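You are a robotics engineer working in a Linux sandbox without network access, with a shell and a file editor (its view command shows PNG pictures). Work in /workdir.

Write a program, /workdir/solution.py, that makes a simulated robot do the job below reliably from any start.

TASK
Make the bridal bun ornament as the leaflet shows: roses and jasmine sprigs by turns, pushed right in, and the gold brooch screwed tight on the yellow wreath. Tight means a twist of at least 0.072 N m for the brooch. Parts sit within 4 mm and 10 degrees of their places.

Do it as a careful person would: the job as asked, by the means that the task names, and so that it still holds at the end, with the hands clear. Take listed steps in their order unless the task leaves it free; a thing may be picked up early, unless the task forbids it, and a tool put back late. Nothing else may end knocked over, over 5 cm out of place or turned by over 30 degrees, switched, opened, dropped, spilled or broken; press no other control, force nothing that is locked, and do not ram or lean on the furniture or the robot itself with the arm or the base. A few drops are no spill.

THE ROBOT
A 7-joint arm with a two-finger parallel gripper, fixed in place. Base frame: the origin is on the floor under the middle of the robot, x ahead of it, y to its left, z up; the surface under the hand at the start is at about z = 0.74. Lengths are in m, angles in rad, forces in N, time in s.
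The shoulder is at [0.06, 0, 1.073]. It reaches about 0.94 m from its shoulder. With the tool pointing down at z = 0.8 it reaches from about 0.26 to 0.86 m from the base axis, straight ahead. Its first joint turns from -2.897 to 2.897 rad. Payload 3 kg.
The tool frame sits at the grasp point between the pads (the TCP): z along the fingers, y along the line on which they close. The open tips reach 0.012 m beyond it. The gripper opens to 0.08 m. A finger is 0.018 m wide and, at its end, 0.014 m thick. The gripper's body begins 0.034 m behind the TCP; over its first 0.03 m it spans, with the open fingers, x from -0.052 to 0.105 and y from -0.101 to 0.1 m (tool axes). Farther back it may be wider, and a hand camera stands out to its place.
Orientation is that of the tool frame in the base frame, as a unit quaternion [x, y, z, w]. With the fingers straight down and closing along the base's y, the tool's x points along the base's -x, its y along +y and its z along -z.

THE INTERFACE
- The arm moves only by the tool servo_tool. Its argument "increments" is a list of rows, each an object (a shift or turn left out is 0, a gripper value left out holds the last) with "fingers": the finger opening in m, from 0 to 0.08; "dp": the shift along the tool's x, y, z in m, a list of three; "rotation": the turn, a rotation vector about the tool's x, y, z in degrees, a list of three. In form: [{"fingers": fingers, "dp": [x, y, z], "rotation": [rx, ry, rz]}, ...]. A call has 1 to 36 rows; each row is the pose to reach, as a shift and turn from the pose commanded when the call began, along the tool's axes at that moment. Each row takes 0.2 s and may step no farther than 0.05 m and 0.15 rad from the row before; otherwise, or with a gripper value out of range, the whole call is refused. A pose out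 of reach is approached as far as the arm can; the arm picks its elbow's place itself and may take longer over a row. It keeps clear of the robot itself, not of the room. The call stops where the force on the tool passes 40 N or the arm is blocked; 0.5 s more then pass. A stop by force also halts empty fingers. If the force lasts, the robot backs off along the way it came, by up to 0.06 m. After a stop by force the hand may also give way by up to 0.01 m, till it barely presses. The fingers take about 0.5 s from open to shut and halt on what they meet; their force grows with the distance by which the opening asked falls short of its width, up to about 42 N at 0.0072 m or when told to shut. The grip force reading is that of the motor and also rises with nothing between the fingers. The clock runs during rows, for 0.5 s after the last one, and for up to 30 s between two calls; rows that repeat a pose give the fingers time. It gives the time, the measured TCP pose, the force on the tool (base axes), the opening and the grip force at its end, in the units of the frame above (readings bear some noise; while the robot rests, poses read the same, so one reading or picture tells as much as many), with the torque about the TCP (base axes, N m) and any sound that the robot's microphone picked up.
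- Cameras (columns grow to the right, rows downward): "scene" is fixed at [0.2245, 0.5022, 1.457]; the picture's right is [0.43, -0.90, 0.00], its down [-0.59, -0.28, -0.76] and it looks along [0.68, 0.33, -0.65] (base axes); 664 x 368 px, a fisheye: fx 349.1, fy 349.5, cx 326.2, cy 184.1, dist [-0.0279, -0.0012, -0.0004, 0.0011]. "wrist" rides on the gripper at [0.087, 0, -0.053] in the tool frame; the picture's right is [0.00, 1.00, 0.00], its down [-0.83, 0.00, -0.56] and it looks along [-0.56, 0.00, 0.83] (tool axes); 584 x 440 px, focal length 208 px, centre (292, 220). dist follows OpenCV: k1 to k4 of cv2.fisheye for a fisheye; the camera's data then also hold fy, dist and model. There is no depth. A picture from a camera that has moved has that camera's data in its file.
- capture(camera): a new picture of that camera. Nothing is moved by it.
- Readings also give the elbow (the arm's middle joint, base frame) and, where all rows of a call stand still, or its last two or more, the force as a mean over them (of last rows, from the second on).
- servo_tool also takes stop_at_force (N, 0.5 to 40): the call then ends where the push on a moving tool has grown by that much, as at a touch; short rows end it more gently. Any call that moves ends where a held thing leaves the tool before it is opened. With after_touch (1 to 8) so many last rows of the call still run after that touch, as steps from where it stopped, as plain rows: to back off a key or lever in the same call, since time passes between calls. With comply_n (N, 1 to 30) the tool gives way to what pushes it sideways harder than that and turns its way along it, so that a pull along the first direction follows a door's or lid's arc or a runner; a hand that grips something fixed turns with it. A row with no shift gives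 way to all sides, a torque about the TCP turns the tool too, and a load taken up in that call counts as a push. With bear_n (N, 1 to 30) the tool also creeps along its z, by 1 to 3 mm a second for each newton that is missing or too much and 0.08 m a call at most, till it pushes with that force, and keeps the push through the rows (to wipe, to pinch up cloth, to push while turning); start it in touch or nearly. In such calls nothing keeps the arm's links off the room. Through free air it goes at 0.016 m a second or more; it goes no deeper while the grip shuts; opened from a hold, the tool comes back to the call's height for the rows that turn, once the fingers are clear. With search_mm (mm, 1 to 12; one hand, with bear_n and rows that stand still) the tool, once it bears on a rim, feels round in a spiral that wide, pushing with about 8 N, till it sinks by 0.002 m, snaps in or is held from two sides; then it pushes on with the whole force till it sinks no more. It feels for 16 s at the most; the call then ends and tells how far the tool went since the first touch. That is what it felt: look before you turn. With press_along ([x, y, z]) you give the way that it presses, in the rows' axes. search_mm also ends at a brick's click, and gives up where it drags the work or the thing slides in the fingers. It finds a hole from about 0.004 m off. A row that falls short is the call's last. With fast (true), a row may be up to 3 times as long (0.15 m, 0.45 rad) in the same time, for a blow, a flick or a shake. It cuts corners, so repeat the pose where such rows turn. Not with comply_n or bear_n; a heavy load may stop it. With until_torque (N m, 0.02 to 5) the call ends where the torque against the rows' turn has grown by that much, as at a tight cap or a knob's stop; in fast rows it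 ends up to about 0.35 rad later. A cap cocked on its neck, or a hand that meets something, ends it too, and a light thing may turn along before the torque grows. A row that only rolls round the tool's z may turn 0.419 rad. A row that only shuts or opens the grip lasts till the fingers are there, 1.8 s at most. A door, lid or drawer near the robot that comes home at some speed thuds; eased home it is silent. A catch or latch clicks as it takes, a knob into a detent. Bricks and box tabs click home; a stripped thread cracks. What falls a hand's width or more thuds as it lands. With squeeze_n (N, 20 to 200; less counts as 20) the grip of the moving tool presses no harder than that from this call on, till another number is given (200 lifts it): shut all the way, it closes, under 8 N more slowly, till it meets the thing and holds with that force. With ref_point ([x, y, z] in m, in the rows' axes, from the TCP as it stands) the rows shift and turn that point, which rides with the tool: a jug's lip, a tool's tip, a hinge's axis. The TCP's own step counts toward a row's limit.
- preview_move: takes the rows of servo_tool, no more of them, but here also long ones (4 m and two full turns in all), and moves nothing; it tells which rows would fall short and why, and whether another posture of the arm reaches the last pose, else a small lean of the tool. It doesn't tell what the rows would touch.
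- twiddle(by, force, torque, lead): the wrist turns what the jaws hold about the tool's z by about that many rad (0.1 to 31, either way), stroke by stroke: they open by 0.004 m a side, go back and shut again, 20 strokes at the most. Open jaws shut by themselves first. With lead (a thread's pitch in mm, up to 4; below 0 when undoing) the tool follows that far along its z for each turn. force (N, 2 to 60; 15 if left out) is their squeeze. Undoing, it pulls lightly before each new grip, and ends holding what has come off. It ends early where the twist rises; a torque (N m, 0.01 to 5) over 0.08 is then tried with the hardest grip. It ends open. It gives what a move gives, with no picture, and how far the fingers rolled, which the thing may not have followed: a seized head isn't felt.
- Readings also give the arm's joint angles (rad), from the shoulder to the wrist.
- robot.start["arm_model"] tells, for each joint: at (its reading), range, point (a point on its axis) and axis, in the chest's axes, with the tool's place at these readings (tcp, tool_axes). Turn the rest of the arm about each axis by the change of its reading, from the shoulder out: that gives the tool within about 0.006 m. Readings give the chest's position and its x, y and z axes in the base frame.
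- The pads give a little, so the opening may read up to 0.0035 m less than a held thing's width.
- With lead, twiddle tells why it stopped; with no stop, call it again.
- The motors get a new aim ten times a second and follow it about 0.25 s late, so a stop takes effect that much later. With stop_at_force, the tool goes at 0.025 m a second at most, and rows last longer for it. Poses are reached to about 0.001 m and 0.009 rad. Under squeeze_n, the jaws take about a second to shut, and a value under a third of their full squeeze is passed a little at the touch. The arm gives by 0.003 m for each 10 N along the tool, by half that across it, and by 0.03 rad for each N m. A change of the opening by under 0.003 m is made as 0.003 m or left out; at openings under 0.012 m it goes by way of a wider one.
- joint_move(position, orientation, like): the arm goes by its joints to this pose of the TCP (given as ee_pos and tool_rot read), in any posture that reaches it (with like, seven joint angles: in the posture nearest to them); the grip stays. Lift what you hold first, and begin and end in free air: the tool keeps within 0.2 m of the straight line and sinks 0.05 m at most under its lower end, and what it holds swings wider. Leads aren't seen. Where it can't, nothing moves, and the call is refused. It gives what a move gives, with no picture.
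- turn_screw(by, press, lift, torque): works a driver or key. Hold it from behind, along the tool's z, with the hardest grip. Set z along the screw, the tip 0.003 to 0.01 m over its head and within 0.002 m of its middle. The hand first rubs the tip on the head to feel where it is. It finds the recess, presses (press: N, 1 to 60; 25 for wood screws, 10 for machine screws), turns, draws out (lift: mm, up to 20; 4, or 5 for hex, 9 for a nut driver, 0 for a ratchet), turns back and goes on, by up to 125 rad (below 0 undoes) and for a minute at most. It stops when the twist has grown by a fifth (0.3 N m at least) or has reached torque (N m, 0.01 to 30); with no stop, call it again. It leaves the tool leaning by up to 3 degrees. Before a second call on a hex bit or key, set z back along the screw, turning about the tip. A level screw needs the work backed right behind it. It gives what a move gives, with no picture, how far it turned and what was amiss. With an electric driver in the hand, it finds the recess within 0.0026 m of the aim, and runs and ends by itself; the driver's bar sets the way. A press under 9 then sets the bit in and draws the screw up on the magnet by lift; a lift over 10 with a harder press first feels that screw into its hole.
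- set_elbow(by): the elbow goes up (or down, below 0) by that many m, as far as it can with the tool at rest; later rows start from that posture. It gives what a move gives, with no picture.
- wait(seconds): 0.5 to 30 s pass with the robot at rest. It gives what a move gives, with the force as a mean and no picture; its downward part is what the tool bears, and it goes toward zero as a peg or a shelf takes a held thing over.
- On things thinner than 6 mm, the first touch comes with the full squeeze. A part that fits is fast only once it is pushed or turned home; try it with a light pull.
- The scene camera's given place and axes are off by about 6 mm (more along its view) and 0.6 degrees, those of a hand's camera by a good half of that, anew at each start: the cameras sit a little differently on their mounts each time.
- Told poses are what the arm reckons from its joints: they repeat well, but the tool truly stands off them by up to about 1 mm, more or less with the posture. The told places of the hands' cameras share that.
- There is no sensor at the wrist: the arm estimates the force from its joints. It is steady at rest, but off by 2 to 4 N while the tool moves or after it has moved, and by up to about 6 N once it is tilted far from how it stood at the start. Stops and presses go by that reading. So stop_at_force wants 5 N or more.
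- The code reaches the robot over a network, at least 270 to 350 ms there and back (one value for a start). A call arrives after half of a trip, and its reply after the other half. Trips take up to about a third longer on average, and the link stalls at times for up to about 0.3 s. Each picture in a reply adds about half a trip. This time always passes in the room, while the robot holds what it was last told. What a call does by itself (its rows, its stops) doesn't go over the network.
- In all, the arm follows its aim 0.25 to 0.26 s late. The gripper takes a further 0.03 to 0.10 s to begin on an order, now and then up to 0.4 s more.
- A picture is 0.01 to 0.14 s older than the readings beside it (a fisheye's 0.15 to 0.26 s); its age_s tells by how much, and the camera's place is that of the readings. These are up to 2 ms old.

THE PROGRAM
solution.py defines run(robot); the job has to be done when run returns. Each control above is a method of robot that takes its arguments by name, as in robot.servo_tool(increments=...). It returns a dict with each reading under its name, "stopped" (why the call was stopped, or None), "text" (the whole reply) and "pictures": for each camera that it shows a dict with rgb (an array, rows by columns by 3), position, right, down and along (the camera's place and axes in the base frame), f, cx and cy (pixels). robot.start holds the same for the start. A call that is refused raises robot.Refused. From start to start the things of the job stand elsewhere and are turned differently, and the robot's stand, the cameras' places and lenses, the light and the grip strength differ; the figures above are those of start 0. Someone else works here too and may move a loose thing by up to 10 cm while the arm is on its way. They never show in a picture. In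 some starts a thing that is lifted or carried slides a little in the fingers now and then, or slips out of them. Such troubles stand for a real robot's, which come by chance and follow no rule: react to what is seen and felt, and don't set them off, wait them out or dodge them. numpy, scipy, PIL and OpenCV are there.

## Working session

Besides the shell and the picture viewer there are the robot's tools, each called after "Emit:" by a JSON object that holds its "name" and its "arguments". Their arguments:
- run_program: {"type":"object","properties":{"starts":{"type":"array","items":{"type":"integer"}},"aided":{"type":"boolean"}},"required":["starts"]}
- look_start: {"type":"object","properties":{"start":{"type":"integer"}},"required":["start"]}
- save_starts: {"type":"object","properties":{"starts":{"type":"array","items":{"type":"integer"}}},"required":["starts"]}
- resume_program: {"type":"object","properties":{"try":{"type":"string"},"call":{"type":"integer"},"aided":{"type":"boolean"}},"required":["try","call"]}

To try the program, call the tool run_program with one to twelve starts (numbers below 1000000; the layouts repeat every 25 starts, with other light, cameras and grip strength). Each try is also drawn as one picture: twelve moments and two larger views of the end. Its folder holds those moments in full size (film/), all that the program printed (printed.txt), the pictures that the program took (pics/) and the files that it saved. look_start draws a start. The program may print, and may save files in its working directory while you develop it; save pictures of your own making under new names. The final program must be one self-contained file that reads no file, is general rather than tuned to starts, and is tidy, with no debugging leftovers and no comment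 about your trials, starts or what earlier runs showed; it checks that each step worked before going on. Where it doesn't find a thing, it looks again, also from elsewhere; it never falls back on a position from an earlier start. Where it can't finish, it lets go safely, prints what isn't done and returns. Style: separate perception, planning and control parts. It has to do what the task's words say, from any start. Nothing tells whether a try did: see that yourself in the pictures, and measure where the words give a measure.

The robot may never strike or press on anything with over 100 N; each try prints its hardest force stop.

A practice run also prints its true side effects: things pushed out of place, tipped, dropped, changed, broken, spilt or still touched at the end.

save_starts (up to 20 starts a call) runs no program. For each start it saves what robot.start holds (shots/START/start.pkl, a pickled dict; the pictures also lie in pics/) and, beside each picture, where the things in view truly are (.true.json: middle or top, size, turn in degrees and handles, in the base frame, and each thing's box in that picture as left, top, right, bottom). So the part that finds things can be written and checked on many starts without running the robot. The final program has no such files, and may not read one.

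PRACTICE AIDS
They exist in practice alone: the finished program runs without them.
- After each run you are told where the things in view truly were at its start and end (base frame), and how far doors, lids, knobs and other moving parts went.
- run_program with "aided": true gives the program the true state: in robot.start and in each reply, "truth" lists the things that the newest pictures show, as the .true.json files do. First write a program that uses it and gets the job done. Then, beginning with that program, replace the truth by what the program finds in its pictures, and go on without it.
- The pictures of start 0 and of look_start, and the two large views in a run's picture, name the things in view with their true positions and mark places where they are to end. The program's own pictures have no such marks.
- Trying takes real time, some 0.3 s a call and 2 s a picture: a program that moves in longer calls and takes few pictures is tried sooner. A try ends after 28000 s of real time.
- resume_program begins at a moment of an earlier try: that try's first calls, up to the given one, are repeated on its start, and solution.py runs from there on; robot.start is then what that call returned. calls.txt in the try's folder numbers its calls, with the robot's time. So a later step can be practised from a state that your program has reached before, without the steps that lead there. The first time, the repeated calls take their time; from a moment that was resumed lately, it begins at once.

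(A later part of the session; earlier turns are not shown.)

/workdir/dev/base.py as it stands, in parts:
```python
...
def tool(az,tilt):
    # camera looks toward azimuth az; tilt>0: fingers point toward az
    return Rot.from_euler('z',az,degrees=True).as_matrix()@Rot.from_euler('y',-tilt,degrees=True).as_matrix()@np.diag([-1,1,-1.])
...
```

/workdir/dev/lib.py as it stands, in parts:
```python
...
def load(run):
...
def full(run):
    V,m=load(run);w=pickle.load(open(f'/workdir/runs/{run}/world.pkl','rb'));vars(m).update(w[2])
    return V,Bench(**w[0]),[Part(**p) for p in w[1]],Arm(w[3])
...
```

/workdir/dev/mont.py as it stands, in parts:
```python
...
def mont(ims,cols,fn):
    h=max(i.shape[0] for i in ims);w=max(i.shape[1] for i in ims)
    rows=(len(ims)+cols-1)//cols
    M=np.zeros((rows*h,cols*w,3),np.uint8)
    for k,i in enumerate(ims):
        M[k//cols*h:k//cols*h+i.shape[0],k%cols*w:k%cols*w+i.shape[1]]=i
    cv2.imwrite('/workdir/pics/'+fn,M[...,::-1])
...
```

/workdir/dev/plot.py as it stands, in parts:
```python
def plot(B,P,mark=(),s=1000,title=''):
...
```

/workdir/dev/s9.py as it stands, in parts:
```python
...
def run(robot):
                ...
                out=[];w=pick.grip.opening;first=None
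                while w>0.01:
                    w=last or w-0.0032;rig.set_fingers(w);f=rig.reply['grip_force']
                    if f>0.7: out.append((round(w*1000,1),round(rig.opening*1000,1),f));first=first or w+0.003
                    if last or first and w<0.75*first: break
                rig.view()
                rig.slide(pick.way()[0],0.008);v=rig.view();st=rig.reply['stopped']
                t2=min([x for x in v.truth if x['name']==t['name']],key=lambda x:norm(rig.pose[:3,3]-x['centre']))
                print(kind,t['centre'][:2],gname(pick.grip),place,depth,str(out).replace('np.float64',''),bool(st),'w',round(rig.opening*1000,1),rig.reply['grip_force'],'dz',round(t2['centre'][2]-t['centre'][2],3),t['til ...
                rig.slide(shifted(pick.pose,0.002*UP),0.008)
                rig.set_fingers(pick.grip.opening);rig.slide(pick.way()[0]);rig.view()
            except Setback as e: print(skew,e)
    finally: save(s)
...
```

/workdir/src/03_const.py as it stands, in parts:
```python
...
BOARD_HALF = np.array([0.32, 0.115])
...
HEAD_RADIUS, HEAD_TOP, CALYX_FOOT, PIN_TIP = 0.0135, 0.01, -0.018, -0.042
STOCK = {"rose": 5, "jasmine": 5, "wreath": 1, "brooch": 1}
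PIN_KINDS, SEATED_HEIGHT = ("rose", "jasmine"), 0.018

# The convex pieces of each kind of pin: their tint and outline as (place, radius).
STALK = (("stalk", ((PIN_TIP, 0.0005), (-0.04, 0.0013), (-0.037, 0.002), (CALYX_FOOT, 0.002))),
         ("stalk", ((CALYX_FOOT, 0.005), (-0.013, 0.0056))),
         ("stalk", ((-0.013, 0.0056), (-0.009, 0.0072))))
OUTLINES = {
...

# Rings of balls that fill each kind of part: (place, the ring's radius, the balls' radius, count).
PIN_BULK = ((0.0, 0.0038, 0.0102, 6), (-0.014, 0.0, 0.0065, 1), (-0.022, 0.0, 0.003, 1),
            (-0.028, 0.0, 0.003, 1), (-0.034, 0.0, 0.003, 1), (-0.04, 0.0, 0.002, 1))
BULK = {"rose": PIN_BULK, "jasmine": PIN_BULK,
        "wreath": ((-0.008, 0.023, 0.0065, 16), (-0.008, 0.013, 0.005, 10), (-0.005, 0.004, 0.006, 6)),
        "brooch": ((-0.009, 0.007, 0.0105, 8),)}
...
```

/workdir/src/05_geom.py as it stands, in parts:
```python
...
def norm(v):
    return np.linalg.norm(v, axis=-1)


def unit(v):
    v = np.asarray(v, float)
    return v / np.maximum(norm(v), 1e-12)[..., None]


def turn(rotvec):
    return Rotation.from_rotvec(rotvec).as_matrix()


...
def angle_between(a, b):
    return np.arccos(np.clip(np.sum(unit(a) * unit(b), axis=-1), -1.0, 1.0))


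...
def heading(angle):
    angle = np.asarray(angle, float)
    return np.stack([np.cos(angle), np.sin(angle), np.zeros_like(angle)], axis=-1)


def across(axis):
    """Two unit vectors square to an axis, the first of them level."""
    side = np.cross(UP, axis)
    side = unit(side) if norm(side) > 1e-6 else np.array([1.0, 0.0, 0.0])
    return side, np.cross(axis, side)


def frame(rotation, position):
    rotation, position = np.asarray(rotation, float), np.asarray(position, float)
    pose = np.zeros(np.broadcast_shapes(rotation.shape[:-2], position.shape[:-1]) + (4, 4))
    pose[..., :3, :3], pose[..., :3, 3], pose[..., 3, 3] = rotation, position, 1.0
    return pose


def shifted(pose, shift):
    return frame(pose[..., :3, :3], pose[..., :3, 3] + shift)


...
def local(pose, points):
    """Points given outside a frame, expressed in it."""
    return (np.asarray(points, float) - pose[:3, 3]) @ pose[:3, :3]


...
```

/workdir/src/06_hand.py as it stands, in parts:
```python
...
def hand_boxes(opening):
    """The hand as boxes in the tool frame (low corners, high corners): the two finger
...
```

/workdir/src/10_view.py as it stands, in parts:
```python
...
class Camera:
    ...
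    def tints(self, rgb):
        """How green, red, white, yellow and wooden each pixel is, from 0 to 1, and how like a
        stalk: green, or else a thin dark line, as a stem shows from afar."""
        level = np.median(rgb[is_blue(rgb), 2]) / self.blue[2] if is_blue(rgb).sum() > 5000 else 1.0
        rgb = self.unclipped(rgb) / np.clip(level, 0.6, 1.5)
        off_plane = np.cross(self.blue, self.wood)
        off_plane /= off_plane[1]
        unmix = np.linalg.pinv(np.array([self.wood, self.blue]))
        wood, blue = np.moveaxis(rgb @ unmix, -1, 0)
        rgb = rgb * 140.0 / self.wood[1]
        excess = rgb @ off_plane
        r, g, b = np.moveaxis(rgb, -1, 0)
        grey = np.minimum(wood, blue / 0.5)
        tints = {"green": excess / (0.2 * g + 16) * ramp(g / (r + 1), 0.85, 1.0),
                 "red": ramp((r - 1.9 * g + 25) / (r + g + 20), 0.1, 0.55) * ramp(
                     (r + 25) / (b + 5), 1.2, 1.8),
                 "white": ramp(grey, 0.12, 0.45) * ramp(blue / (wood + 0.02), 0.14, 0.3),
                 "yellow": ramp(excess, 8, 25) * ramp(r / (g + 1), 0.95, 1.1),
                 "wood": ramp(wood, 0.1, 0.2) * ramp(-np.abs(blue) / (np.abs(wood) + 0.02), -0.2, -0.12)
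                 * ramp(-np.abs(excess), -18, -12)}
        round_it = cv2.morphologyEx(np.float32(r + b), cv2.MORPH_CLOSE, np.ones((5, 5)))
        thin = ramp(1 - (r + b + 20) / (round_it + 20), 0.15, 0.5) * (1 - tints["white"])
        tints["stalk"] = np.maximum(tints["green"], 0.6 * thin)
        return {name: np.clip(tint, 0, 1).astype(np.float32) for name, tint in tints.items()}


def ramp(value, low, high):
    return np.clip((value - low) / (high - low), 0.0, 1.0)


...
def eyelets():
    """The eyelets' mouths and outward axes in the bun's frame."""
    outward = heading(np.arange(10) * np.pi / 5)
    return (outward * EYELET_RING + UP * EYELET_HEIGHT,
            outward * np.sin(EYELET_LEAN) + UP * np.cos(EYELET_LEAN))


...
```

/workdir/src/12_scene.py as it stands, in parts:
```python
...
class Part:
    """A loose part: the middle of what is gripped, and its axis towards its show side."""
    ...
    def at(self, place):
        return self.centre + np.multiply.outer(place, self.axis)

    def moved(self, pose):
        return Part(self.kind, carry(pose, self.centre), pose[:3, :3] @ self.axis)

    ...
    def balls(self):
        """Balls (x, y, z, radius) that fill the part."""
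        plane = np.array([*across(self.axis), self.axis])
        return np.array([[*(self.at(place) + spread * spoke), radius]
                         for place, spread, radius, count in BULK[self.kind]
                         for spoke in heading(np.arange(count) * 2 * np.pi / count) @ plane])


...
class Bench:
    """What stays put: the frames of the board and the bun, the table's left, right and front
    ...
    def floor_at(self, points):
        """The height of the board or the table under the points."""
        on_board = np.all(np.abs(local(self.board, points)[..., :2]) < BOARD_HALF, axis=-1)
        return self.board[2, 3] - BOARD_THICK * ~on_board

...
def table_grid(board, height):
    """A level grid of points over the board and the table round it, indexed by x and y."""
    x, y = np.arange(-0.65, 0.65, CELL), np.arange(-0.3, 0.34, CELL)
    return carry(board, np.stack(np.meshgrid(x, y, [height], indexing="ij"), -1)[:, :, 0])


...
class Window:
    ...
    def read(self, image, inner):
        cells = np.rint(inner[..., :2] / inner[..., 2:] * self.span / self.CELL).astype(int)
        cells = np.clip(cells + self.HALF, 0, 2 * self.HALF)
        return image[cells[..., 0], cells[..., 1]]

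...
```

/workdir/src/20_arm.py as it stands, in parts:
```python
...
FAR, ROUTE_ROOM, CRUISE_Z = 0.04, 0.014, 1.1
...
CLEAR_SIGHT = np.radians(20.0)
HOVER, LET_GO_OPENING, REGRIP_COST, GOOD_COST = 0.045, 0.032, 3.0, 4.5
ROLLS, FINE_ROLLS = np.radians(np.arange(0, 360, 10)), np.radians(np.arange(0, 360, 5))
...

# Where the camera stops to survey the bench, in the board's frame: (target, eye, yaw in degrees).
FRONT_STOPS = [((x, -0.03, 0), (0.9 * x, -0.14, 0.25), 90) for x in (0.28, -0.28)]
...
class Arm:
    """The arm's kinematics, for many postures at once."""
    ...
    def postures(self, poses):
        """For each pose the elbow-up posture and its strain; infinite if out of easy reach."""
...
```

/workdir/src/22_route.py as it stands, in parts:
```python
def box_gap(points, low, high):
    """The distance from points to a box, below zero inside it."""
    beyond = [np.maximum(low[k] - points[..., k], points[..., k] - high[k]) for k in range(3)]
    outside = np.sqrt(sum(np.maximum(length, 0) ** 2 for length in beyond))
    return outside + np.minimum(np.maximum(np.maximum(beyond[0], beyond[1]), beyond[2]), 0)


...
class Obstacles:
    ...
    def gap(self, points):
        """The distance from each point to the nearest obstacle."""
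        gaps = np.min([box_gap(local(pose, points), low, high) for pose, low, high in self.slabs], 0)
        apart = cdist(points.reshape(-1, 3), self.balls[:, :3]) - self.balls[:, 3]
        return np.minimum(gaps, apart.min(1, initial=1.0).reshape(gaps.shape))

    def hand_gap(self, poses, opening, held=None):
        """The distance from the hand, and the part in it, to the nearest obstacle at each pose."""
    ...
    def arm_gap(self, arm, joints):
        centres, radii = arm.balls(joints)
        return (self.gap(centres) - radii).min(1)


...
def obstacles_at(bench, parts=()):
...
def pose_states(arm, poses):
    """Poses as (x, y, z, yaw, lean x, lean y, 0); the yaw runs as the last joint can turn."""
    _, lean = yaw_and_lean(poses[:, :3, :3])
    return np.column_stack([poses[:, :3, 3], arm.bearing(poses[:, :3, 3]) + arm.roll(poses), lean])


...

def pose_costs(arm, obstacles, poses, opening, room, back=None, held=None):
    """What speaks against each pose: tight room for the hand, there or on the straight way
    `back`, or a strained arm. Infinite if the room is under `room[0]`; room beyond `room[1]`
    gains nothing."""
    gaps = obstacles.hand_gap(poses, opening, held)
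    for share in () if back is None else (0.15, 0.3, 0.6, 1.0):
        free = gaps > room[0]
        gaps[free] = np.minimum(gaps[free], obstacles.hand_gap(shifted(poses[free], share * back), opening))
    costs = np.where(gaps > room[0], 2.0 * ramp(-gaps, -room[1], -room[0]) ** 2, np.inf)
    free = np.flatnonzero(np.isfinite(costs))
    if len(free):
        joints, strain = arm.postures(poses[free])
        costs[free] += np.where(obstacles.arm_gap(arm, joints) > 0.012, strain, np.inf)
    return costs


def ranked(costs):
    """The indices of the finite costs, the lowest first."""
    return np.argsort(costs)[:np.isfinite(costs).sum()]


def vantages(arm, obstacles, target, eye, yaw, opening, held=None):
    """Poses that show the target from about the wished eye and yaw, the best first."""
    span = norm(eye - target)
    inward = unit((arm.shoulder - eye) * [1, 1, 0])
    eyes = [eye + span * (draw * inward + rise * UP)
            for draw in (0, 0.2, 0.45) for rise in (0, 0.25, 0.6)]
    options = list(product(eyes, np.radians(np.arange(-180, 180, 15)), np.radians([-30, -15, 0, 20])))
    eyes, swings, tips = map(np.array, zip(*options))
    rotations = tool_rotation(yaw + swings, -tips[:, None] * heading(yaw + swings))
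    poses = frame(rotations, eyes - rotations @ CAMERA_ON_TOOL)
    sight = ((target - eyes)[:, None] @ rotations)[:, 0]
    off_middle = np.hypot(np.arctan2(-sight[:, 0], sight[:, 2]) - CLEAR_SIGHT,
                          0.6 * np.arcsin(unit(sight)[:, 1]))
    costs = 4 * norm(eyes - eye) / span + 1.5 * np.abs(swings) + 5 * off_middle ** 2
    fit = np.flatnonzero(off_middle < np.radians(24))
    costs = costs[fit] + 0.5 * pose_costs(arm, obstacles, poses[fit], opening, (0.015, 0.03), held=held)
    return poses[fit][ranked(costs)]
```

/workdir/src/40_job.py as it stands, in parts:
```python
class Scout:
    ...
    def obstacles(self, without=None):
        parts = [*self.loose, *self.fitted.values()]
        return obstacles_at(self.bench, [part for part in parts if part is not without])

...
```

```bash
cd /workdir; mkdir -p old && cp -r src old/src_c3; python - <<'E'
import re
def sub(f,a,b,n=1):
    s=open(f).read();assert a in s,(f,a);open(f,'w').write(s.replace(a,b,n))
sub('src/10_view.py','ramp(blue / (wood + 0.02), 0.14, 0.3)','ramp(blue / (np.abs(wood) + 0.02), 0.14, 0.3)')
s=open('src/20_arm.py').read()
i=s.index('HOVER, LET_GO');j=s.index('# Where the camera stops')
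s=s[:i]+'''HOVER, REGRIP_COST, GOOD_COST = 0.045, 3.0, 4.5
ROLLS, FINE_ROLLS = np.radians(np.arange(0, 360, 10)), np.radians(np.arange(0, 360, 5))
SLANTS = np.radians([*range(-170, 181, 10), 35, 45, 55])
SKEWS = np.radians([-90, -78, -45, -30, -15, 15, 30, 45, 78, 90])

# How each kind is held: the place gripped, its width, the opening that holds it without harm,
# then its depths between the fingers and the fingers' openings beforehand, each with a cost.
HEAD_HOLD = (0.0, 0.027, 0.0205, ((0.004, 0.0), (0.0065, 0.25), (0.009, 1.5)), ((0.037, 0.0), (0.032, 0.5)))
ENDWISE_HOLD = (-0.016, 0.052, 0.04, ((0.005, 0.0), (0.008, 1.0)), ((0.064, 0.0), (0.058, 0.5)))
HOLDS = {"rose": HEAD_HOLD, "jasmine": HEAD_HOLD,
         "wreath": (0.0, 0.057, 0.047, ((0.003, 0.0),), ((0.07, 0.0), (0.063, 0.5))),
         "brooch": (0.0, 0.0315, 0.028, ((0.002, 0.0),), ((0.045, 0.0), (0.038, 0.5)))}

# How each kind may be laid down: how far its axis rises, its height over the board and a cost.
PIN_LAYINGS = tuple(zip(np.radians([15, 0, -10, -20, -48, -90]), (0.0155, 0.015, 0.0155, 0.0155, 0.015, 0.012),
                        (0.0, 0.1, 0.3, 1.5, 4.0, 6.0)))
LAYINGS = {"rose": PIN_LAYINGS, "jasmine": PIN_LAYINGS,
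           "wreath": ((np.pi / 2, 0.014, 0.0),), "brooch": ((np.pi / 2, 0.021, 0.0),)}

# How far short of its seat each kind may be let go, with a cost, and from how far it comes in.
PIN_SHORTFALLS = ((0.003, 0.0), (0.008, 0.5), (0.012, 1.2))
SHORTFALLS = {"rose": PIN_SHORTFALLS, "jasmine": PIN_SHORTFALLS,
              "wreath": ((0.011, 0.0), (0.014, 1.0)), "brooch": ((0.004, 0.0),)}
RUN_UPS = {"rose": 0.04, "jasmine": 0.04, "wreath": 0.06, "brooch": 0.04}

'''+s[j:]
open('src/20_arm.py','w').write(s)
sub('src/03_const.py','''STOCK = {"rose": 5, "jasmine": 5, "wreath": 1, "brooch": 1}
PIN_KINDS, SEATED_HEIGHT = ("rose", "jasmine"), 0.018
''','''PIN_KINDS, SEATED_HEIGHT = ("rose", "jasmine"), 0.018

# The seats of each kind, in the leaflet's order: the eyelets by their numbers, then the post.
SEATS = {"rose": (0, 2, 4, 6, 8), "jasmine": (1, 3, 5, 7, 9), "wreath": ("wreath",), "brooch": ("brooch",)}
SEATED_TOPS = {"wreath": 0.075, "brooch": 0.092}
''')
sub('src/03_const.py','\n\n\n\n# Rings of balls','\n\n# Rings of balls')
E
cat > src/24_grasp.py <<'E'


@dataclass
class Grip:
    """A way to hold a part: the part in the tool's frame, how wide it is between the fingers,
    their opening while they hold it and beforehand, and what speaks against holding it so."""
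    held: Part
    width: float
    pinch: float
    opening: float
    cost: float


@dataclass
class Placing:
    """Where a held part is let go: the part there, the tool's pose, the shift from there to
    where the last straight move begins, the fingers' opening after, and the seat if it is one."""
    part: Part
    pose: np.ndarray
    back: np.ndarray
    opening: float
    cost: float
    seat: object = None

    def way(self):
        return np.array([shifted(self.pose, share * self.back) for share in (1.0, 0.5, 0.0)])


@dataclass
class Pick:
    """A part, how it is to be gripped and the tool's pose for that."""
    part: Part
    grip: Grip
    pose: np.ndarray
    cost: float

    def way(self):
        return np.array([shifted(self.pose, share * HOVER * UP) for share in (1.0, 0.5, 0.0)])


def holding_poses(held, part, rolls):
    """The tool's poses that put the held part where `part` is, one for each roll about its
    axis; at no roll the tool stands the most upright."""
    inner = np.column_stack([*across(held.axis), held.axis])
    outer = np.column_stack([*across(part.axis), part.axis])
    rotations = outer @ turn(np.outer(np.add(rolls, np.pi), UP)) @ inner.T
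    return frame(rotations, part.centre - rotations @ held.centre)


def aligned(pose, held, part):
    """The pose nearest to the given one that puts the held part where `part` is."""
    axis = pose[:3, :3] @ held.axis
    rotation = turn(unit(np.cross(axis, part.axis)) * angle_between(axis, part.axis)) @ pose[:3, :3]
    return frame(rotation, part.centre - rotation @ held.centre)


def grips_of(kind, slant, skew=0.0):
    """The grips of a part whose underside points `slant` off the fingers, towards the camera,
    and `skew` towards one finger: deep and shallow ones, with more and with less room."""
    axis = -np.array([np.sin(slant) * np.cos(skew), np.sin(skew), np.cos(slant) * np.cos(skew)])
    place, width, pinch, depths, openings = ENDWISE_HOLD if abs(skew) > 1.2 else HOLDS[kind]
    low, high = hand_boxes(width + 0.002)
    grips = []
    for depth, shallow in depths:
        held = Part(kind, depth * UP - place * axis, axis)
        gaps = [box_gap(held.balls[:, :3], *box) - held.balls[:, 3] for box in zip(low, high)]
        if np.min(gaps[FINGER_BOXES:]) > 0 and np.min(gaps[2:]) > -0.002:
            grips += [Grip(held, width, pinch, opening, shallow + narrow + min(5 * abs(skew), 4.0))
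                      for opening, narrow in openings]
    return grips


@lru_cache(maxsize=None)
def all_grips(kind, makeshift):
    """The square grips of a kind of part and, as makeshifts, those askew or end to end."""
    if kind not in PIN_KINDS:
        return grips_of(kind, 0.0)
    styles = [(slant, skew) for skew in (0.0, *(SKEWS if makeshift else ()))
              for slant in (SLANTS if abs(skew) < 1.2 else np.radians([-90, 0, 90, 180]))]
    return [grip for style in styles for grip in grips_of(kind, *style)]


def picks_of(arm, obstacles, part, grips):
    """The picks of a part with these grips that there is room and reach for, the best first."""
    picks = []
    for opening, pinch in {(grip.opening, grip.pinch) for grip in grips}:
        tries = []
        for grip in (grip for grip in grips if grip.opening == opening):
            poses = holding_poses(grip.held, part, FINE_ROLLS)
            tries += [(grip, pose) for pose in poses[(poses[:, 2, 2] < -0.5) & (np.abs(poses[:, 2, 1]) < 0.36)]]
        if tries:
            poses = np.array([pose for _, pose in tries])
            costs = pose_costs(arm, obstacles, poses, (opening, pinch), (0.0005, 0.004), HOVER * UP)
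            costs += 4 * np.abs(poses[:, 2, 1]) + [grip.cost for grip, _ in tries]
            picks += [Pick(part, *tries[k], costs[k]) for k in ranked(costs)]
    return sorted(picks, key=lambda pick: pick.cost)


def seated_part(bench, seat):
    """The part that belongs in a seat, pushed right home."""
    if seat in SEATED_TOPS:
        return Part(seat, SEATED_TOPS[seat] * UP, UP).moved(bench.bun)
    mouths, axes = eyelets()
    return Part(PIN_KINDS[seat % 2], mouths[seat] + SEATED_HEIGHT * axes[seat], axes[seat]).moved(bench.bun)


def can_seat(grip):
    """Whether a grip holds a part squarely, pointing ahead, and a pin's stem in the camera's sight."""
    x, y, z = -grip.held.axis
    return abs(y) < 0.2 and z > 0.3 and x > -0.25


def seatings(arm, obstacles, bench, grip, seats):
    """The ways to bring a held part to one of the seats, the best first. Where the fingers
    don't fit between its neighbours, it is let go before it is home."""
    kind, opening, placings = grip.held.kind, grip.width + 0.005, []
    for seat, (short, cost) in product(seats if can_seat(grip) else (), SHORTFALLS[kind]):
        home = seated_part(bench, seat)
        part, back = home.raised(short), (RUN_UPS[kind] - short) * home.axis
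        poses = holding_poses(grip.held, part, ROLLS)
        poses = poses[poses[:, 2, 2] < -0.45]
        if len(poses):
            costs = pose_costs(arm, obstacles, poses, (opening,), (0.002, 0.007), back)
            costs += cost + 1 + poses[:, 2, 2]
            placings += [Placing(part, poses[k], back, opening, costs[k], seat)
                         for k in ranked(costs)[:18 // len(seats)]]
    return sorted(placings, key=lambda placing: placing.cost)


def resting_places(arm, obstacles, bench, kind):
    """Clear spots on the board where a part is easy to take up for the bun, as (cost, spot,
    the level direction that its axis should have)."""
    spots = table_grid(bench.board, 0.0)[::10, ::10].reshape(-1, 3)
    spots = spots[np.all(np.abs(local(bench.board, spots)[:, :2]) < BOARD_HALF - 0.022, axis=1)]
    grip, places = grips_of(kind, np.radians(40) if kind in PIN_KINDS else 0.0)[-2], []
    room = np.min(cdist(spots, obstacles.balls[:, :3]) - obstacles.balls[:, 3], axis=1) - grip.width / 2
    spots, room = spots[room > 0.015], room[room > 0.015]
    for way in heading(np.radians(np.arange(0, 360, 20))):
        part, pose = laid(grip.held, 0 * UP, way, *LAYINGS[kind][kind in PIN_KINDS][:2])
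        costs = pose_costs(arm, obstacles, shifted(pose, spots), (grip.width + 0.023,), (0.0005, 0.004))
        costs += ramp(-room, -0.037, -0.015)
        if kind in PIN_KINDS:
            tips = spots + part.at(PIN_TIP)
            costs[(obstacles.gap(tips) < 0.012) | (bench.floor_at(tips) < bench.board[2, 3])] = np.inf
        places += [(costs[k], spots[k], way) for k in ranked(costs)[:2]]
    return places


def laid(held, spot, way, rise, height):
    """A held part over a spot with its axis risen from the level `way`, and the tool's pose."""
    part = Part(held.kind, spot + height * UP, unit((np.cos(rise) + 1e-4) * way + np.sin(rise) * UP))
    return part, holding_poses(held, part, [0.0])[0]


def layings(arm, obstacles, grip, places):
    """The ways to lay a held part down in one of the resting places, the best first."""
    opening = grip.width + 0.012
    placings = [Placing(*laid(grip.held, spot, way, rise, height), HOVER * UP, opening, cost + doubt)
                for (cost, spot, way), (rise, height, doubt) in product(places, LAYINGS[grip.held.kind])]
    placings = [placing for placing in placings if placing.pose[2, 2] < -0.5]
    if not placings:
        return []
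    poses = np.array([placing.pose for placing in placings])
    costs = pose_costs(arm, obstacles, poses, (opening,), (0.001, 0.005))
    costs += [placing.cost for placing in placings]
    return [replace(placings[k], cost=costs[k]) for k in ranked(costs)]


def plan_part(arm, obstacles, bench, part, seats, places, makeshift):
    """The picks of a part, costed with the best that can follow each: bringing it to a seat,
    or else laying it down for a better grip in one of the places that `places()` gives."""
    plans, sequels, best = [], {}, np.inf
    for pick in picks_of(arm, obstacles, part, all_grips(part.kind, makeshift)):
        key = tuple(pick.grip.held.axis)
        if key not in sequels and pick.cost < best + 1:
            follow, extra = seatings(arm, obstacles, bench, pick.grip, seats), 0.0
            if not follow and pick.cost + REGRIP_COST < best + 1:
                follow, extra = layings(arm, obstacles, pick.grip, places()), REGRIP_COST
            sequels[key] = follow[0].cost + extra if follow else np.inf
        cost = pick.cost + sequels.get(key, np.inf)
        if np.isfinite(cost):
            plans.append(replace(pick, cost=cost))
            best = min(best, cost)
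    return sorted(plans, key=lambda pick: pick.cost)


def pressings(arm, obstacles, part):
    """The ways to set the fingertips on a seated part, the best first: shut on a pin's head,
    and astride the post on the wreath."""
    top, opening, slants = (HEAD_TOP, 0.0, (0, -10, 10, -20, 20)) if part.kind in PIN_KINDS else (0.0, 0.012, (0,))
    placings, back = [], 0.024 * part.axis
    for slant in np.radians(slants):
        tips = Part(part.kind, FINGERTIP * UP, -turn([0, slant, 0]) @ UP)
        poses = holding_poses(tips.raised(-top), part, ROLLS)
        costs = pose_costs(arm, obstacles, poses, (opening,), (0.002, 0.007), back) + 8 * abs(slant)
        placings += [Placing(part, poses[k], back, opening, costs[k]) for k in ranked(costs)]
    return placings


def nearest_first(arm, pose, options):
    """Picks or placings in the order of their cost, with the way there and the wrist's turn added."""
    def effort(option):
        start, end = pose_states(arm, np.array([pose, option.pose]))
        return option.cost + 0.15 * abs(end[3] - start[3]) + 2 * norm(end[:3] - start[:3])
    return sorted(options, key=effort)
E
python - <<'E'
def sub(f,a,b,n=1):
    s=open(f).read();assert a in s,(f,a);open(f,'w').write(s.replace(a,b,n))
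f='/workdir/src/22_route.py'
sub(f,'''def pose_costs(arm, obstacles, poses, opening, room, back=None, held=None):
    """What speaks against each pose: tight room for the hand, there or on the straight way
    `back`, or a strained arm. Infinite if the room is under `room[0]`; room beyond `room[1]`
    gains nothing."""
    gaps = obstacles.hand_gap(poses, opening, held)
    for share in () if back is None else (0.15, 0.3, 0.6, 1.0):
        free = gaps > room[0]
        gaps[free] = np.minimum(gaps[free], obstacles.hand_gap(shifted(poses[free], share * back), opening))
''','''def pose_costs(arm, obstacles, poses, openings, room, back=None, held=None):
    """What speaks against each pose: a strained arm, or tight room for the hand, there with any
    of the openings or with the first on the straight way `back`. Infinite if the room is under
    `room[0]`; room beyond `room[1]` gains nothing."""
    gaps = np.full(len(poses), FAR)
    stages = [(0.0, opening) for opening in openings]
    stages += [] if back is None else [(share * back, openings[0]) for share in (0.15, 0.3, 0.6, 1.0)]
    for shift, opening in stages:
        free = gaps > room[0]
        gaps[free] = np.minimum(gaps[free], obstacles.hand_gap(shifted(poses[free], shift), opening, held))
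''')
sub(f,'poses[fit], opening, (0.015','poses[fit], (opening,), (0.015')
sub('/workdir/src/12_scene.py','''    def moved(self, pose):''','''    def raised(self, by):
        return Part(self.kind, self.at(by), self.axis)

    def moved(self, pose):''')
E
cat > dev/t3.py <<'E'
exec(open('/workdir/dev/lib.py').read());exec(open('/workdir/dev/plot.py').read())
def world(run):
    w=pickle.load(open(f'/workdir/runs/{run}/world.pkl','rb'))
    return Bench(**w[0]),[Part(**p) for p in w[1]],Arm(w[3])
def gname(g): return ('E' if abs(g.held.axis[1])>.9 else 'a')+'%.0f'%np.degrees(np.arctan2(-g.held.axis[0],-g.held.axis[2]))+('k%.0f'%np.degrees(np.arcsin(-g.held.axis[1])) if abs(g.held.axis[1])>.1 else '')
def one(run):
    B,P,arm=world(run);t0=time.time();s=run[9:]+' ';P0=list(P);stuck=[];fit=[]
    for kind in SEATS:
        for mk in (0,1,1):
            for p in [p for p in P if p.kind==kind]:
                O=obstacles_at(B,[q for q in P if q is not p]+fit)
                pl=plan_part(arm,O,B,p,SEATS[kind],lru_cache(None)(lambda:resting_places(arm,O,B,kind)),mk)
                if pl and (mk or pl[0].cost<GOOD_COST): P.remove(p);s+='%s%.0f:%s,%.1f '%(kind[0],np.degrees(angle_between(p.axis,UP)),gname(pl[0].grip),pl[0].cost) if pl[0].cost>5.5 or (kind not in PIN_KINDS and pl[0].cost>2) else '. ' if pl[0].cost<3 else 'o '
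        stuck+=[p for p in P if p.kind==kind];P=[p for p in P if p.kind!=kind];fit+=[seated_part(B,k) for k in SEATS[kind]]
    return s+''.join('STUCK'+p.kind[0]+' ' for p in stuck)+'%.0fs'%(time.time()-t0),plot(B,P0,stuck,950,run[9:]) if stuck else None
if __name__=='__main__':
    from multiprocessing import Pool
    ims=[]
    for s,im in Pool(2).imap(one,sys.argv[1:]):
        print(s,flush=True);ims+=[] if im is None else [im]
    if ims: mont(ims,2,'m1.png')
E
time OMP_NUM_THREADS=1 python dev/t3.py $(cat dev/all.txt)
```

```text
0 . . . r89:a-70k-15,6.0 r180:a130,9.4 . o j179:a-150,7.4 j72:a90,7.0 j90:a110k-30,7.2 w0:a0,3.0 . 27s
1 . . r71:a-70k15,8.5 r179:a-150,8.1 r180:a-160,9.1 o j176:a-170,9.9 o j89:a90k-30,7.0 w0:a0,3.0 . STUCKj 27s
2 . . r92:a80k-15,9.3 r93:a100k-45,8.2 o o j179:a-170,9.4 o j88:a-80,6.4 w0:a0,3.8 . 20s
3 . o o . . . . . j90:a-100k-45,8.4 . STUCKr STUCKw 19s
4 . . o . o o . o . j177:a-150,8.4 w0:a0,3.0 . 17s
5 o o o r72:a-110k-15,7.8 o . . j93:a100k-45,7.8 j88:a90k-30,6.3 j178:a-160,8.2 w0:a0,3.0 . 17s
6 . . . . r139:a120k30,8.6 . j89:a-120k15,6.2 j178:a-150,7.1 j91:a80k15,6.5 j88:a-90k30,6.6 w0:a0,3.0 . 24s
7 . r122:a-140k15,12.8 r138:a120k-15,7.1 r178:a-150,6.5 . o j179:a-160,7.4 j83:a80,6.1 o w0:a0,3.0 . STUCKr 24s
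8 . r90:a60k-15,7.9 r92:a-90k30,6.9 r91:a90k30,6.3 o o . j139:a120k-15,6.7 o w0:a0,3.8 . STUCKj 27s
9 . . o o r180:a-160,7.5 . o o o j72:a-60k-45,8.5 w0:a0,3.0 . 23s
10 o r90:a90,6.2 r89:a90k30,6.2 o r180:a-160,7.7 o o . j90:a90k30,6.2 w0:a0,3.0 . STUCKj 23s
11 . o . . . . . j179:a-160,7.9 j89:a80k-30,6.7 w0:a0,3.0 . STUCKr 23s
12 o . o o o o j179:a-160,7.5 j180:a-150,7.1 j91:a-90k45,8.4 j88:a90k30,6.2 w0:a0,3.0 . 26s
13 . . . r90:a-100k-30,7.4 o o . j180:a-160,7.4 j89:a-100k-30,6.4 o w0:a0,3.0 . 21s
14 o o o r179:a-170,10.0 o j179:a-160,8.2 j87:E-90k78,7.8 j88:E90k78,7.7 j88:a90k-45,8.1 w0:a0,3.1 . STUCKr 17s
15 . o r91:a90k-15,5.5 r179:a-170,9.3 o . . j89:a-90k45,8.0 j89:E0k90,7.9 w0:a0,3.8 . STUCKj 34s
16 . r90:a90k30,7.1 o o . o o w0:a0,3.0 . STUCKr STUCKr STUCKj 22s
17 . . o r180:a140,7.4 r180:a-150,7.3 . o j88:a90k-30,6.3 j89:E180k-90,8.8 j89:E-90k-78,7.5 . STUCKw 23s
18 . o o r179:a-150,7.7 r180:a-170,9.3 . . j57:a-70,6.8 j88:a90k30,6.2 j91:a90k-30,6.2 w0:a0,3.0 . 23s
19 . o . o r139:a-150k-30,10.5 . . j180:a-160,7.6 j90:a90k30,6.2 o w0:a0,3.2 . 21s
20 o . o r89:E0k-90,8.9 . o j89:a-100k45,8.1 j180:a-160,7.3 j89:a100,5.6 w0:a0,3.0 . STUCKr 19s
21 . o o r139:a-120k15,6.8 o j179:a150,9.3 o j90:a-90k-45,7.4 w0:a0,3.0 . STUCKj STUCKj 21s
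22 o o . r89:a-80k45,9.4 r90:a-90k45,7.4 . . j179:a-160,7.9 j88:a-100k-15,6.5 j87:E180k90,11.0 . STUCKw 26s
23 . o . . r72:a80k30,10.7 . o o o o w0:a0,3.2 . 17s
24 o r59:a-60k-30,6.8 r92:a-100,6.4 r180:a140,9.9 r180:a-160,8.3 o o j138:a-140,8.9 j87:a90k-30,8.3 o w0:a0,3.0 . 20s
real	4m46.287s
user	8m49.019s
sys	0m24.841s
```

View /workdir/pics/m1.png

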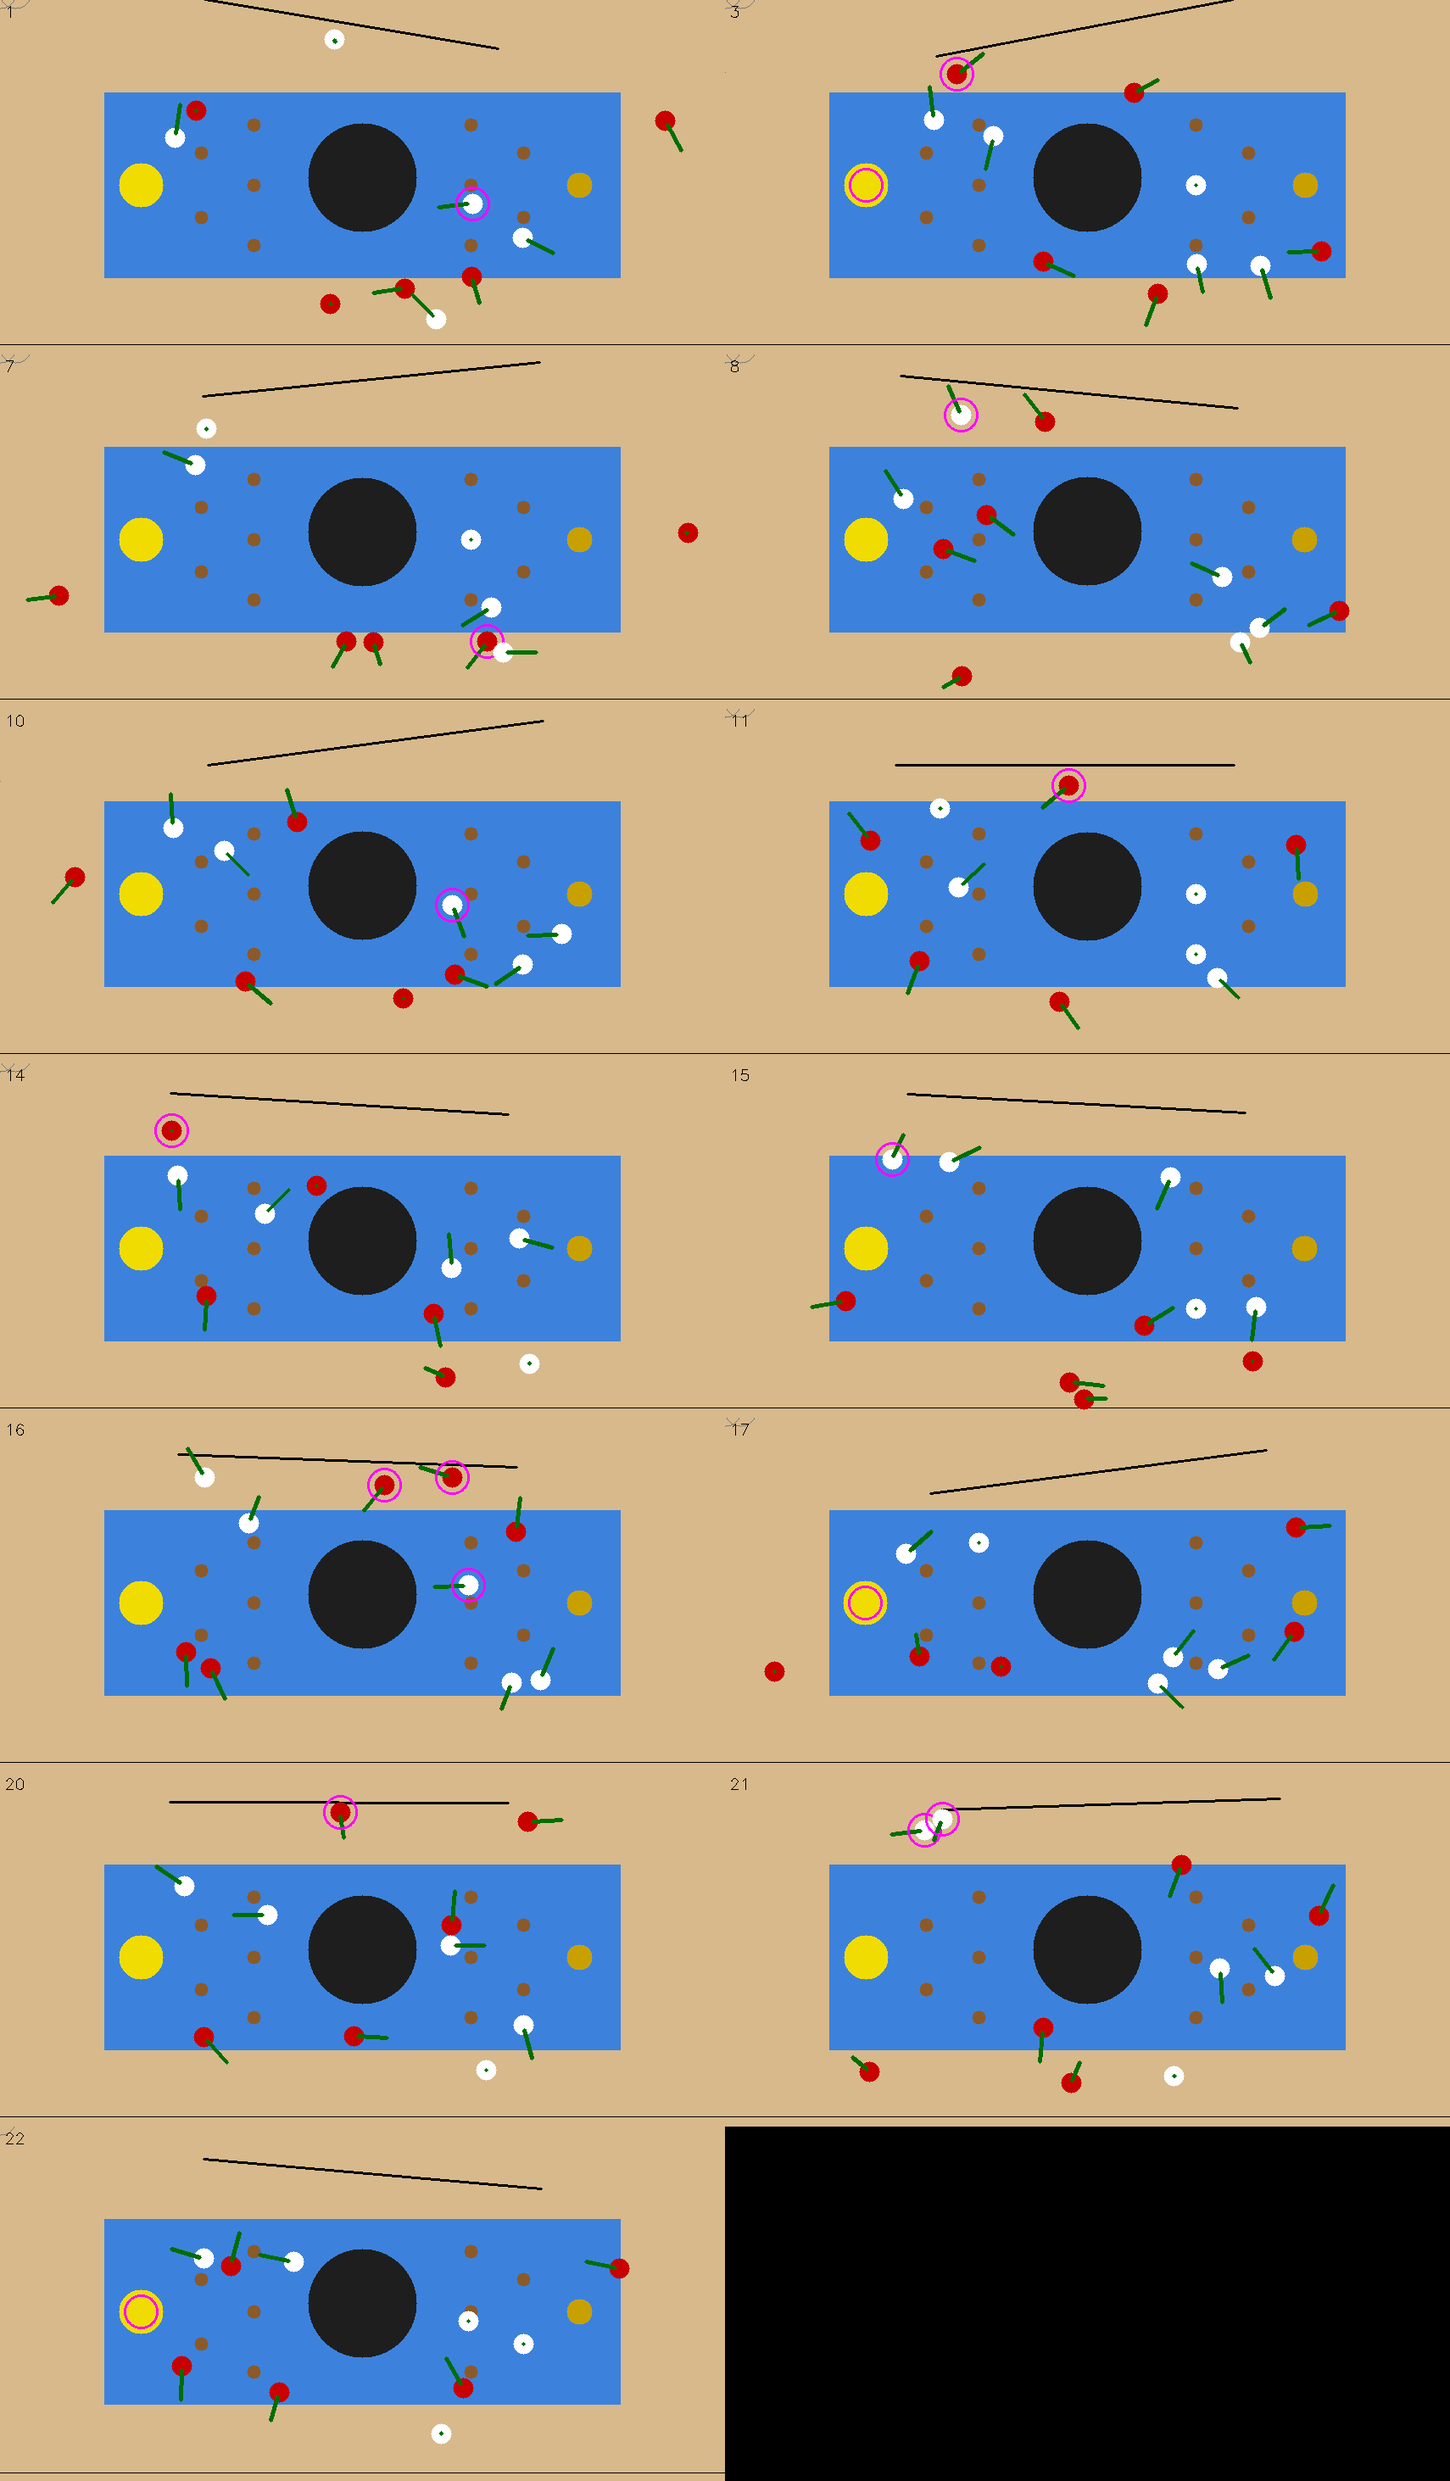

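```bash
cd /workdir; python - <<'E'
def sub(f,a,b,n=1):
    s=open(f).read();assert a in s,(f,a);open(f,'w').write(s.replace(a,b,n))
f='src/20_arm.py'
sub(f,'[-90, -78, -45, -30, -15, 15, 30, 45, 78, 90]','[-89, -75, -60, -45, -30, -15, 15, 30, 45, 60, 75, 89]')
sub(f,'ENDWISE_HOLD = (-0.016, 0.052, 0.04, ((0.005, 0.0), (0.008, 1.0)), ((0.064, 0.0), (0.058, 0.5)))','ENDWISE_HOLD = (-0.004, 0.028, 0.0215, ((0.0105, 0.0),), ((0.038, 0.0), (0.033, 0.5)))')
f='src/24_grasp.py'
sub(f,'ENDWISE_HOLD if abs(skew) > 1.2','ENDWISE_HOLD if abs(skew) > 1')
sub(f,'''        return grips_of(kind, 0.0)
    styles = [(slant, skew) for skew in (0.0, *(SKEWS if makeshift else ()))
              for slant in (SLANTS if abs(skew) < 1.2 else np.radians([-90, 0, 90, 180]))]
''','''        return [grip for slant in SLANTS[np.abs(SLANTS) < 0.6] for grip in grips_of(kind, slant)]
    styles = [(slant, 0.0) for slant in SLANTS]
    styles += [(slant, skew) for skew in (SKEWS if makeshift else ())
               for slant in np.linspace(0, 2 * np.pi, int(36 * np.cos(skew)) + 1, endpoint=False)]
''')
sub(f,'''    x, y, z = -grip.held.axis
    return abs(y) < 0.2 and z > 0.3 and x > -0.25
''','''    x, y, z = -grip.held.axis
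    if grip.held.kind in PIN_KINDS:
        return abs(y) < 0.2 and z > 0.3 and x > -0.25
    return z > (0.995 if grip.held.kind == "brooch" else 0.8)
''')
sub(f,'''"""Whether a grip holds a part squarely, pointing ahead, and a pin's stem in the camera's sight."""''','''"""Whether a grip holds a part squarely and pointing ahead: a pin with its stem in the
    camera's sight, and the brooch right along the tool."""''')
E
cat > dev/t7.py <<'E'
exec(open('/workdir/dev/t3.py').read().split("def one")[0])
A={int(r.split('start')[1]):r for r in open('/workdir/dev/all.txt').read().split()}
for n,xy in [(1,(.137,-.02)),(3,(-.16,.138)),(7,(.155,-.125)),(8,(-.157,.155)),(10,(.11,-.013)),(11,(-.02,.135)),(14,(-.238,.137)),(15,(-.24,.11)),(16,(.027,.146)),(16,(.11,.155)),(16,(.13,.02)),(20,(-.027,.18)),(21,(-.2,.158)),(21,(-.18,.17))]:
    B,P,arm=world(A[n]);p=min(P,key=lambda p:norm(local(B.board,p.centre)[:2]-xy))
    fit=[seated_part(B,k) for k in SEATS['rose']] if p.kind=='jasmine' else []
    O=obstacles_at(B,[q for q in P if q is not p and (p.kind=='rose' or q.kind!='rose')]+fit)
    T=[]
    for g in all_grips(p.kind,True):
        if g.opening<0.034:
            ps=holding_poses(g.held,p,FINE_ROLLS);T+=[(g,q) for q in ps[(ps[:,2,2]<-.5)&(abs(ps[:,2,1])<.36)]]
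    ps=np.array([q for _,q in T]);g1=O.hand_gap(ps,0.032);g2=O.hand_gap(ps,0.0205);J,st=arm.postures(ps);ag=O.arm_gap(arm,J)
    a=g1>5e-4;b=a&(g2>5e-4);c=b&np.isfinite(st);d=c&(ag>.012)
    pk=picks_of(arm,O,p,all_grips(p.kind,True))
    pl=plan_part(arm,O,B,p,SEATS[p.kind],lru_cache(None)(lambda:resting_places(arm,O,B,p.kind)),True)
    print(n,p.kind[0],round(np.degrees(angle_between(p.axis,UP))),np.round(local(B.board,p.centre)*1000),'r',round(norm((p.centre-arm.shoulder)[:2]),3),len(T),'open',a.sum(),'shut',b.sum(),'reach',c.sum(),'arm',d.sum(),'picks',len(pk),pk and gname(pk[0].grip),'plans',len(pl),pl and (gname(pl[0].grip),round(pl[0].cost,1)),'bestgap w reach',np.round(g1[np.isfinite(st)].max()*1000,1))
E
OMP_NUM_THREADS=1 python dev/t7.py 2>&1 | sed 's/np.float64//'
```

```text
1 j 91 [137. -23.  13.] r 0.583 5175 open 101 shut 97 reach 50 arm 50 picks 83 E-72k75 plans 57 ('E-72k75', (8.1)) bestgap w reach 4.4
3 r 91 [-162.  138.    1.] r 0.878 5203 open 24 shut 24 reach 0 arm 0 picks 0 [] plans 0 [] bestgap w reach -0.2
7 r 73 [ 154. -127.    2.] r 0.481 5579 open 38 shut 38 reach 26 arm 26 picks 19 E36k75 plans 17 ('E36k75', (9.8)) bestgap w reach 3.0
8 j 70 [-156.  154.    3.] r 0.871 5735 open 204 shut 204 reach 15 arm 12 picks 21 a34k-30 plans 0 [] bestgap w reach 3.8
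10 j 88 [111. -14.  14.] r 0.594 5299 open 117 shut 107 reach 107 arm 107 picks 210 E0k89 plans 138 ('E0k89', (7.5)) bestgap w reach 9.1
11 r 92 [-24. 135.   1.] r 0.764 5171 open 0 shut 0 reach 0 arm 0 picks 0 [] plans 0 [] bestgap w reach -0.0
14 r 180 [-237.  147.   -2.] r 0.878 6618 open 47 shut 47 reach 0 arm 0 picks 0 [] plans 0 [] bestgap w reach -0.3
15 j 53 [-243.  110.   14.] r 0.867 6511 open 1706 shut 1678 reach 63 arm 59 picks 114 a10k15 plans 0 [] bestgap w reach 5.7
16 r 73 [ 27. 147.   1.] r 0.753 5623 open 0 shut 0 reach 0 arm 0 picks 0 [] plans 0 [] bestgap w reach -0.1
16 r 91 [111. 156.   0.] r 0.763 5175 open 8 shut 8 reach 8 arm 7 picks 14 E-72k75 plans 14 ('E-72k75', (8.1)) bestgap w reach 2.8
16 j 91 [131.  22.  13.] r 0.631 5187 open 43 shut 29 reach 20 arm 19 picks 34 a-76k60 plans 34 ('a-76k60', (8.3)) bestgap w reach 5.1
20 r 132 [-28. 180.   1.] r 0.848 4386 open 2 shut 2 reach 2 arm 0 picks 0 [] plans 0 [] bestgap w reach 2.1
21 j 82 [-202.  157.    3.] r 0.826 5449 open 38 shut 16 reach 3 arm 3 picks 0 [] plans 0 [] bestgap w reach 2.9
21 j 138 [-180.  171.   -1.] r 0.831 4502 open 0 shut 0 reach 0 arm 0 picks 0 [] plans 0 [] bestgap w reach -0.6
```

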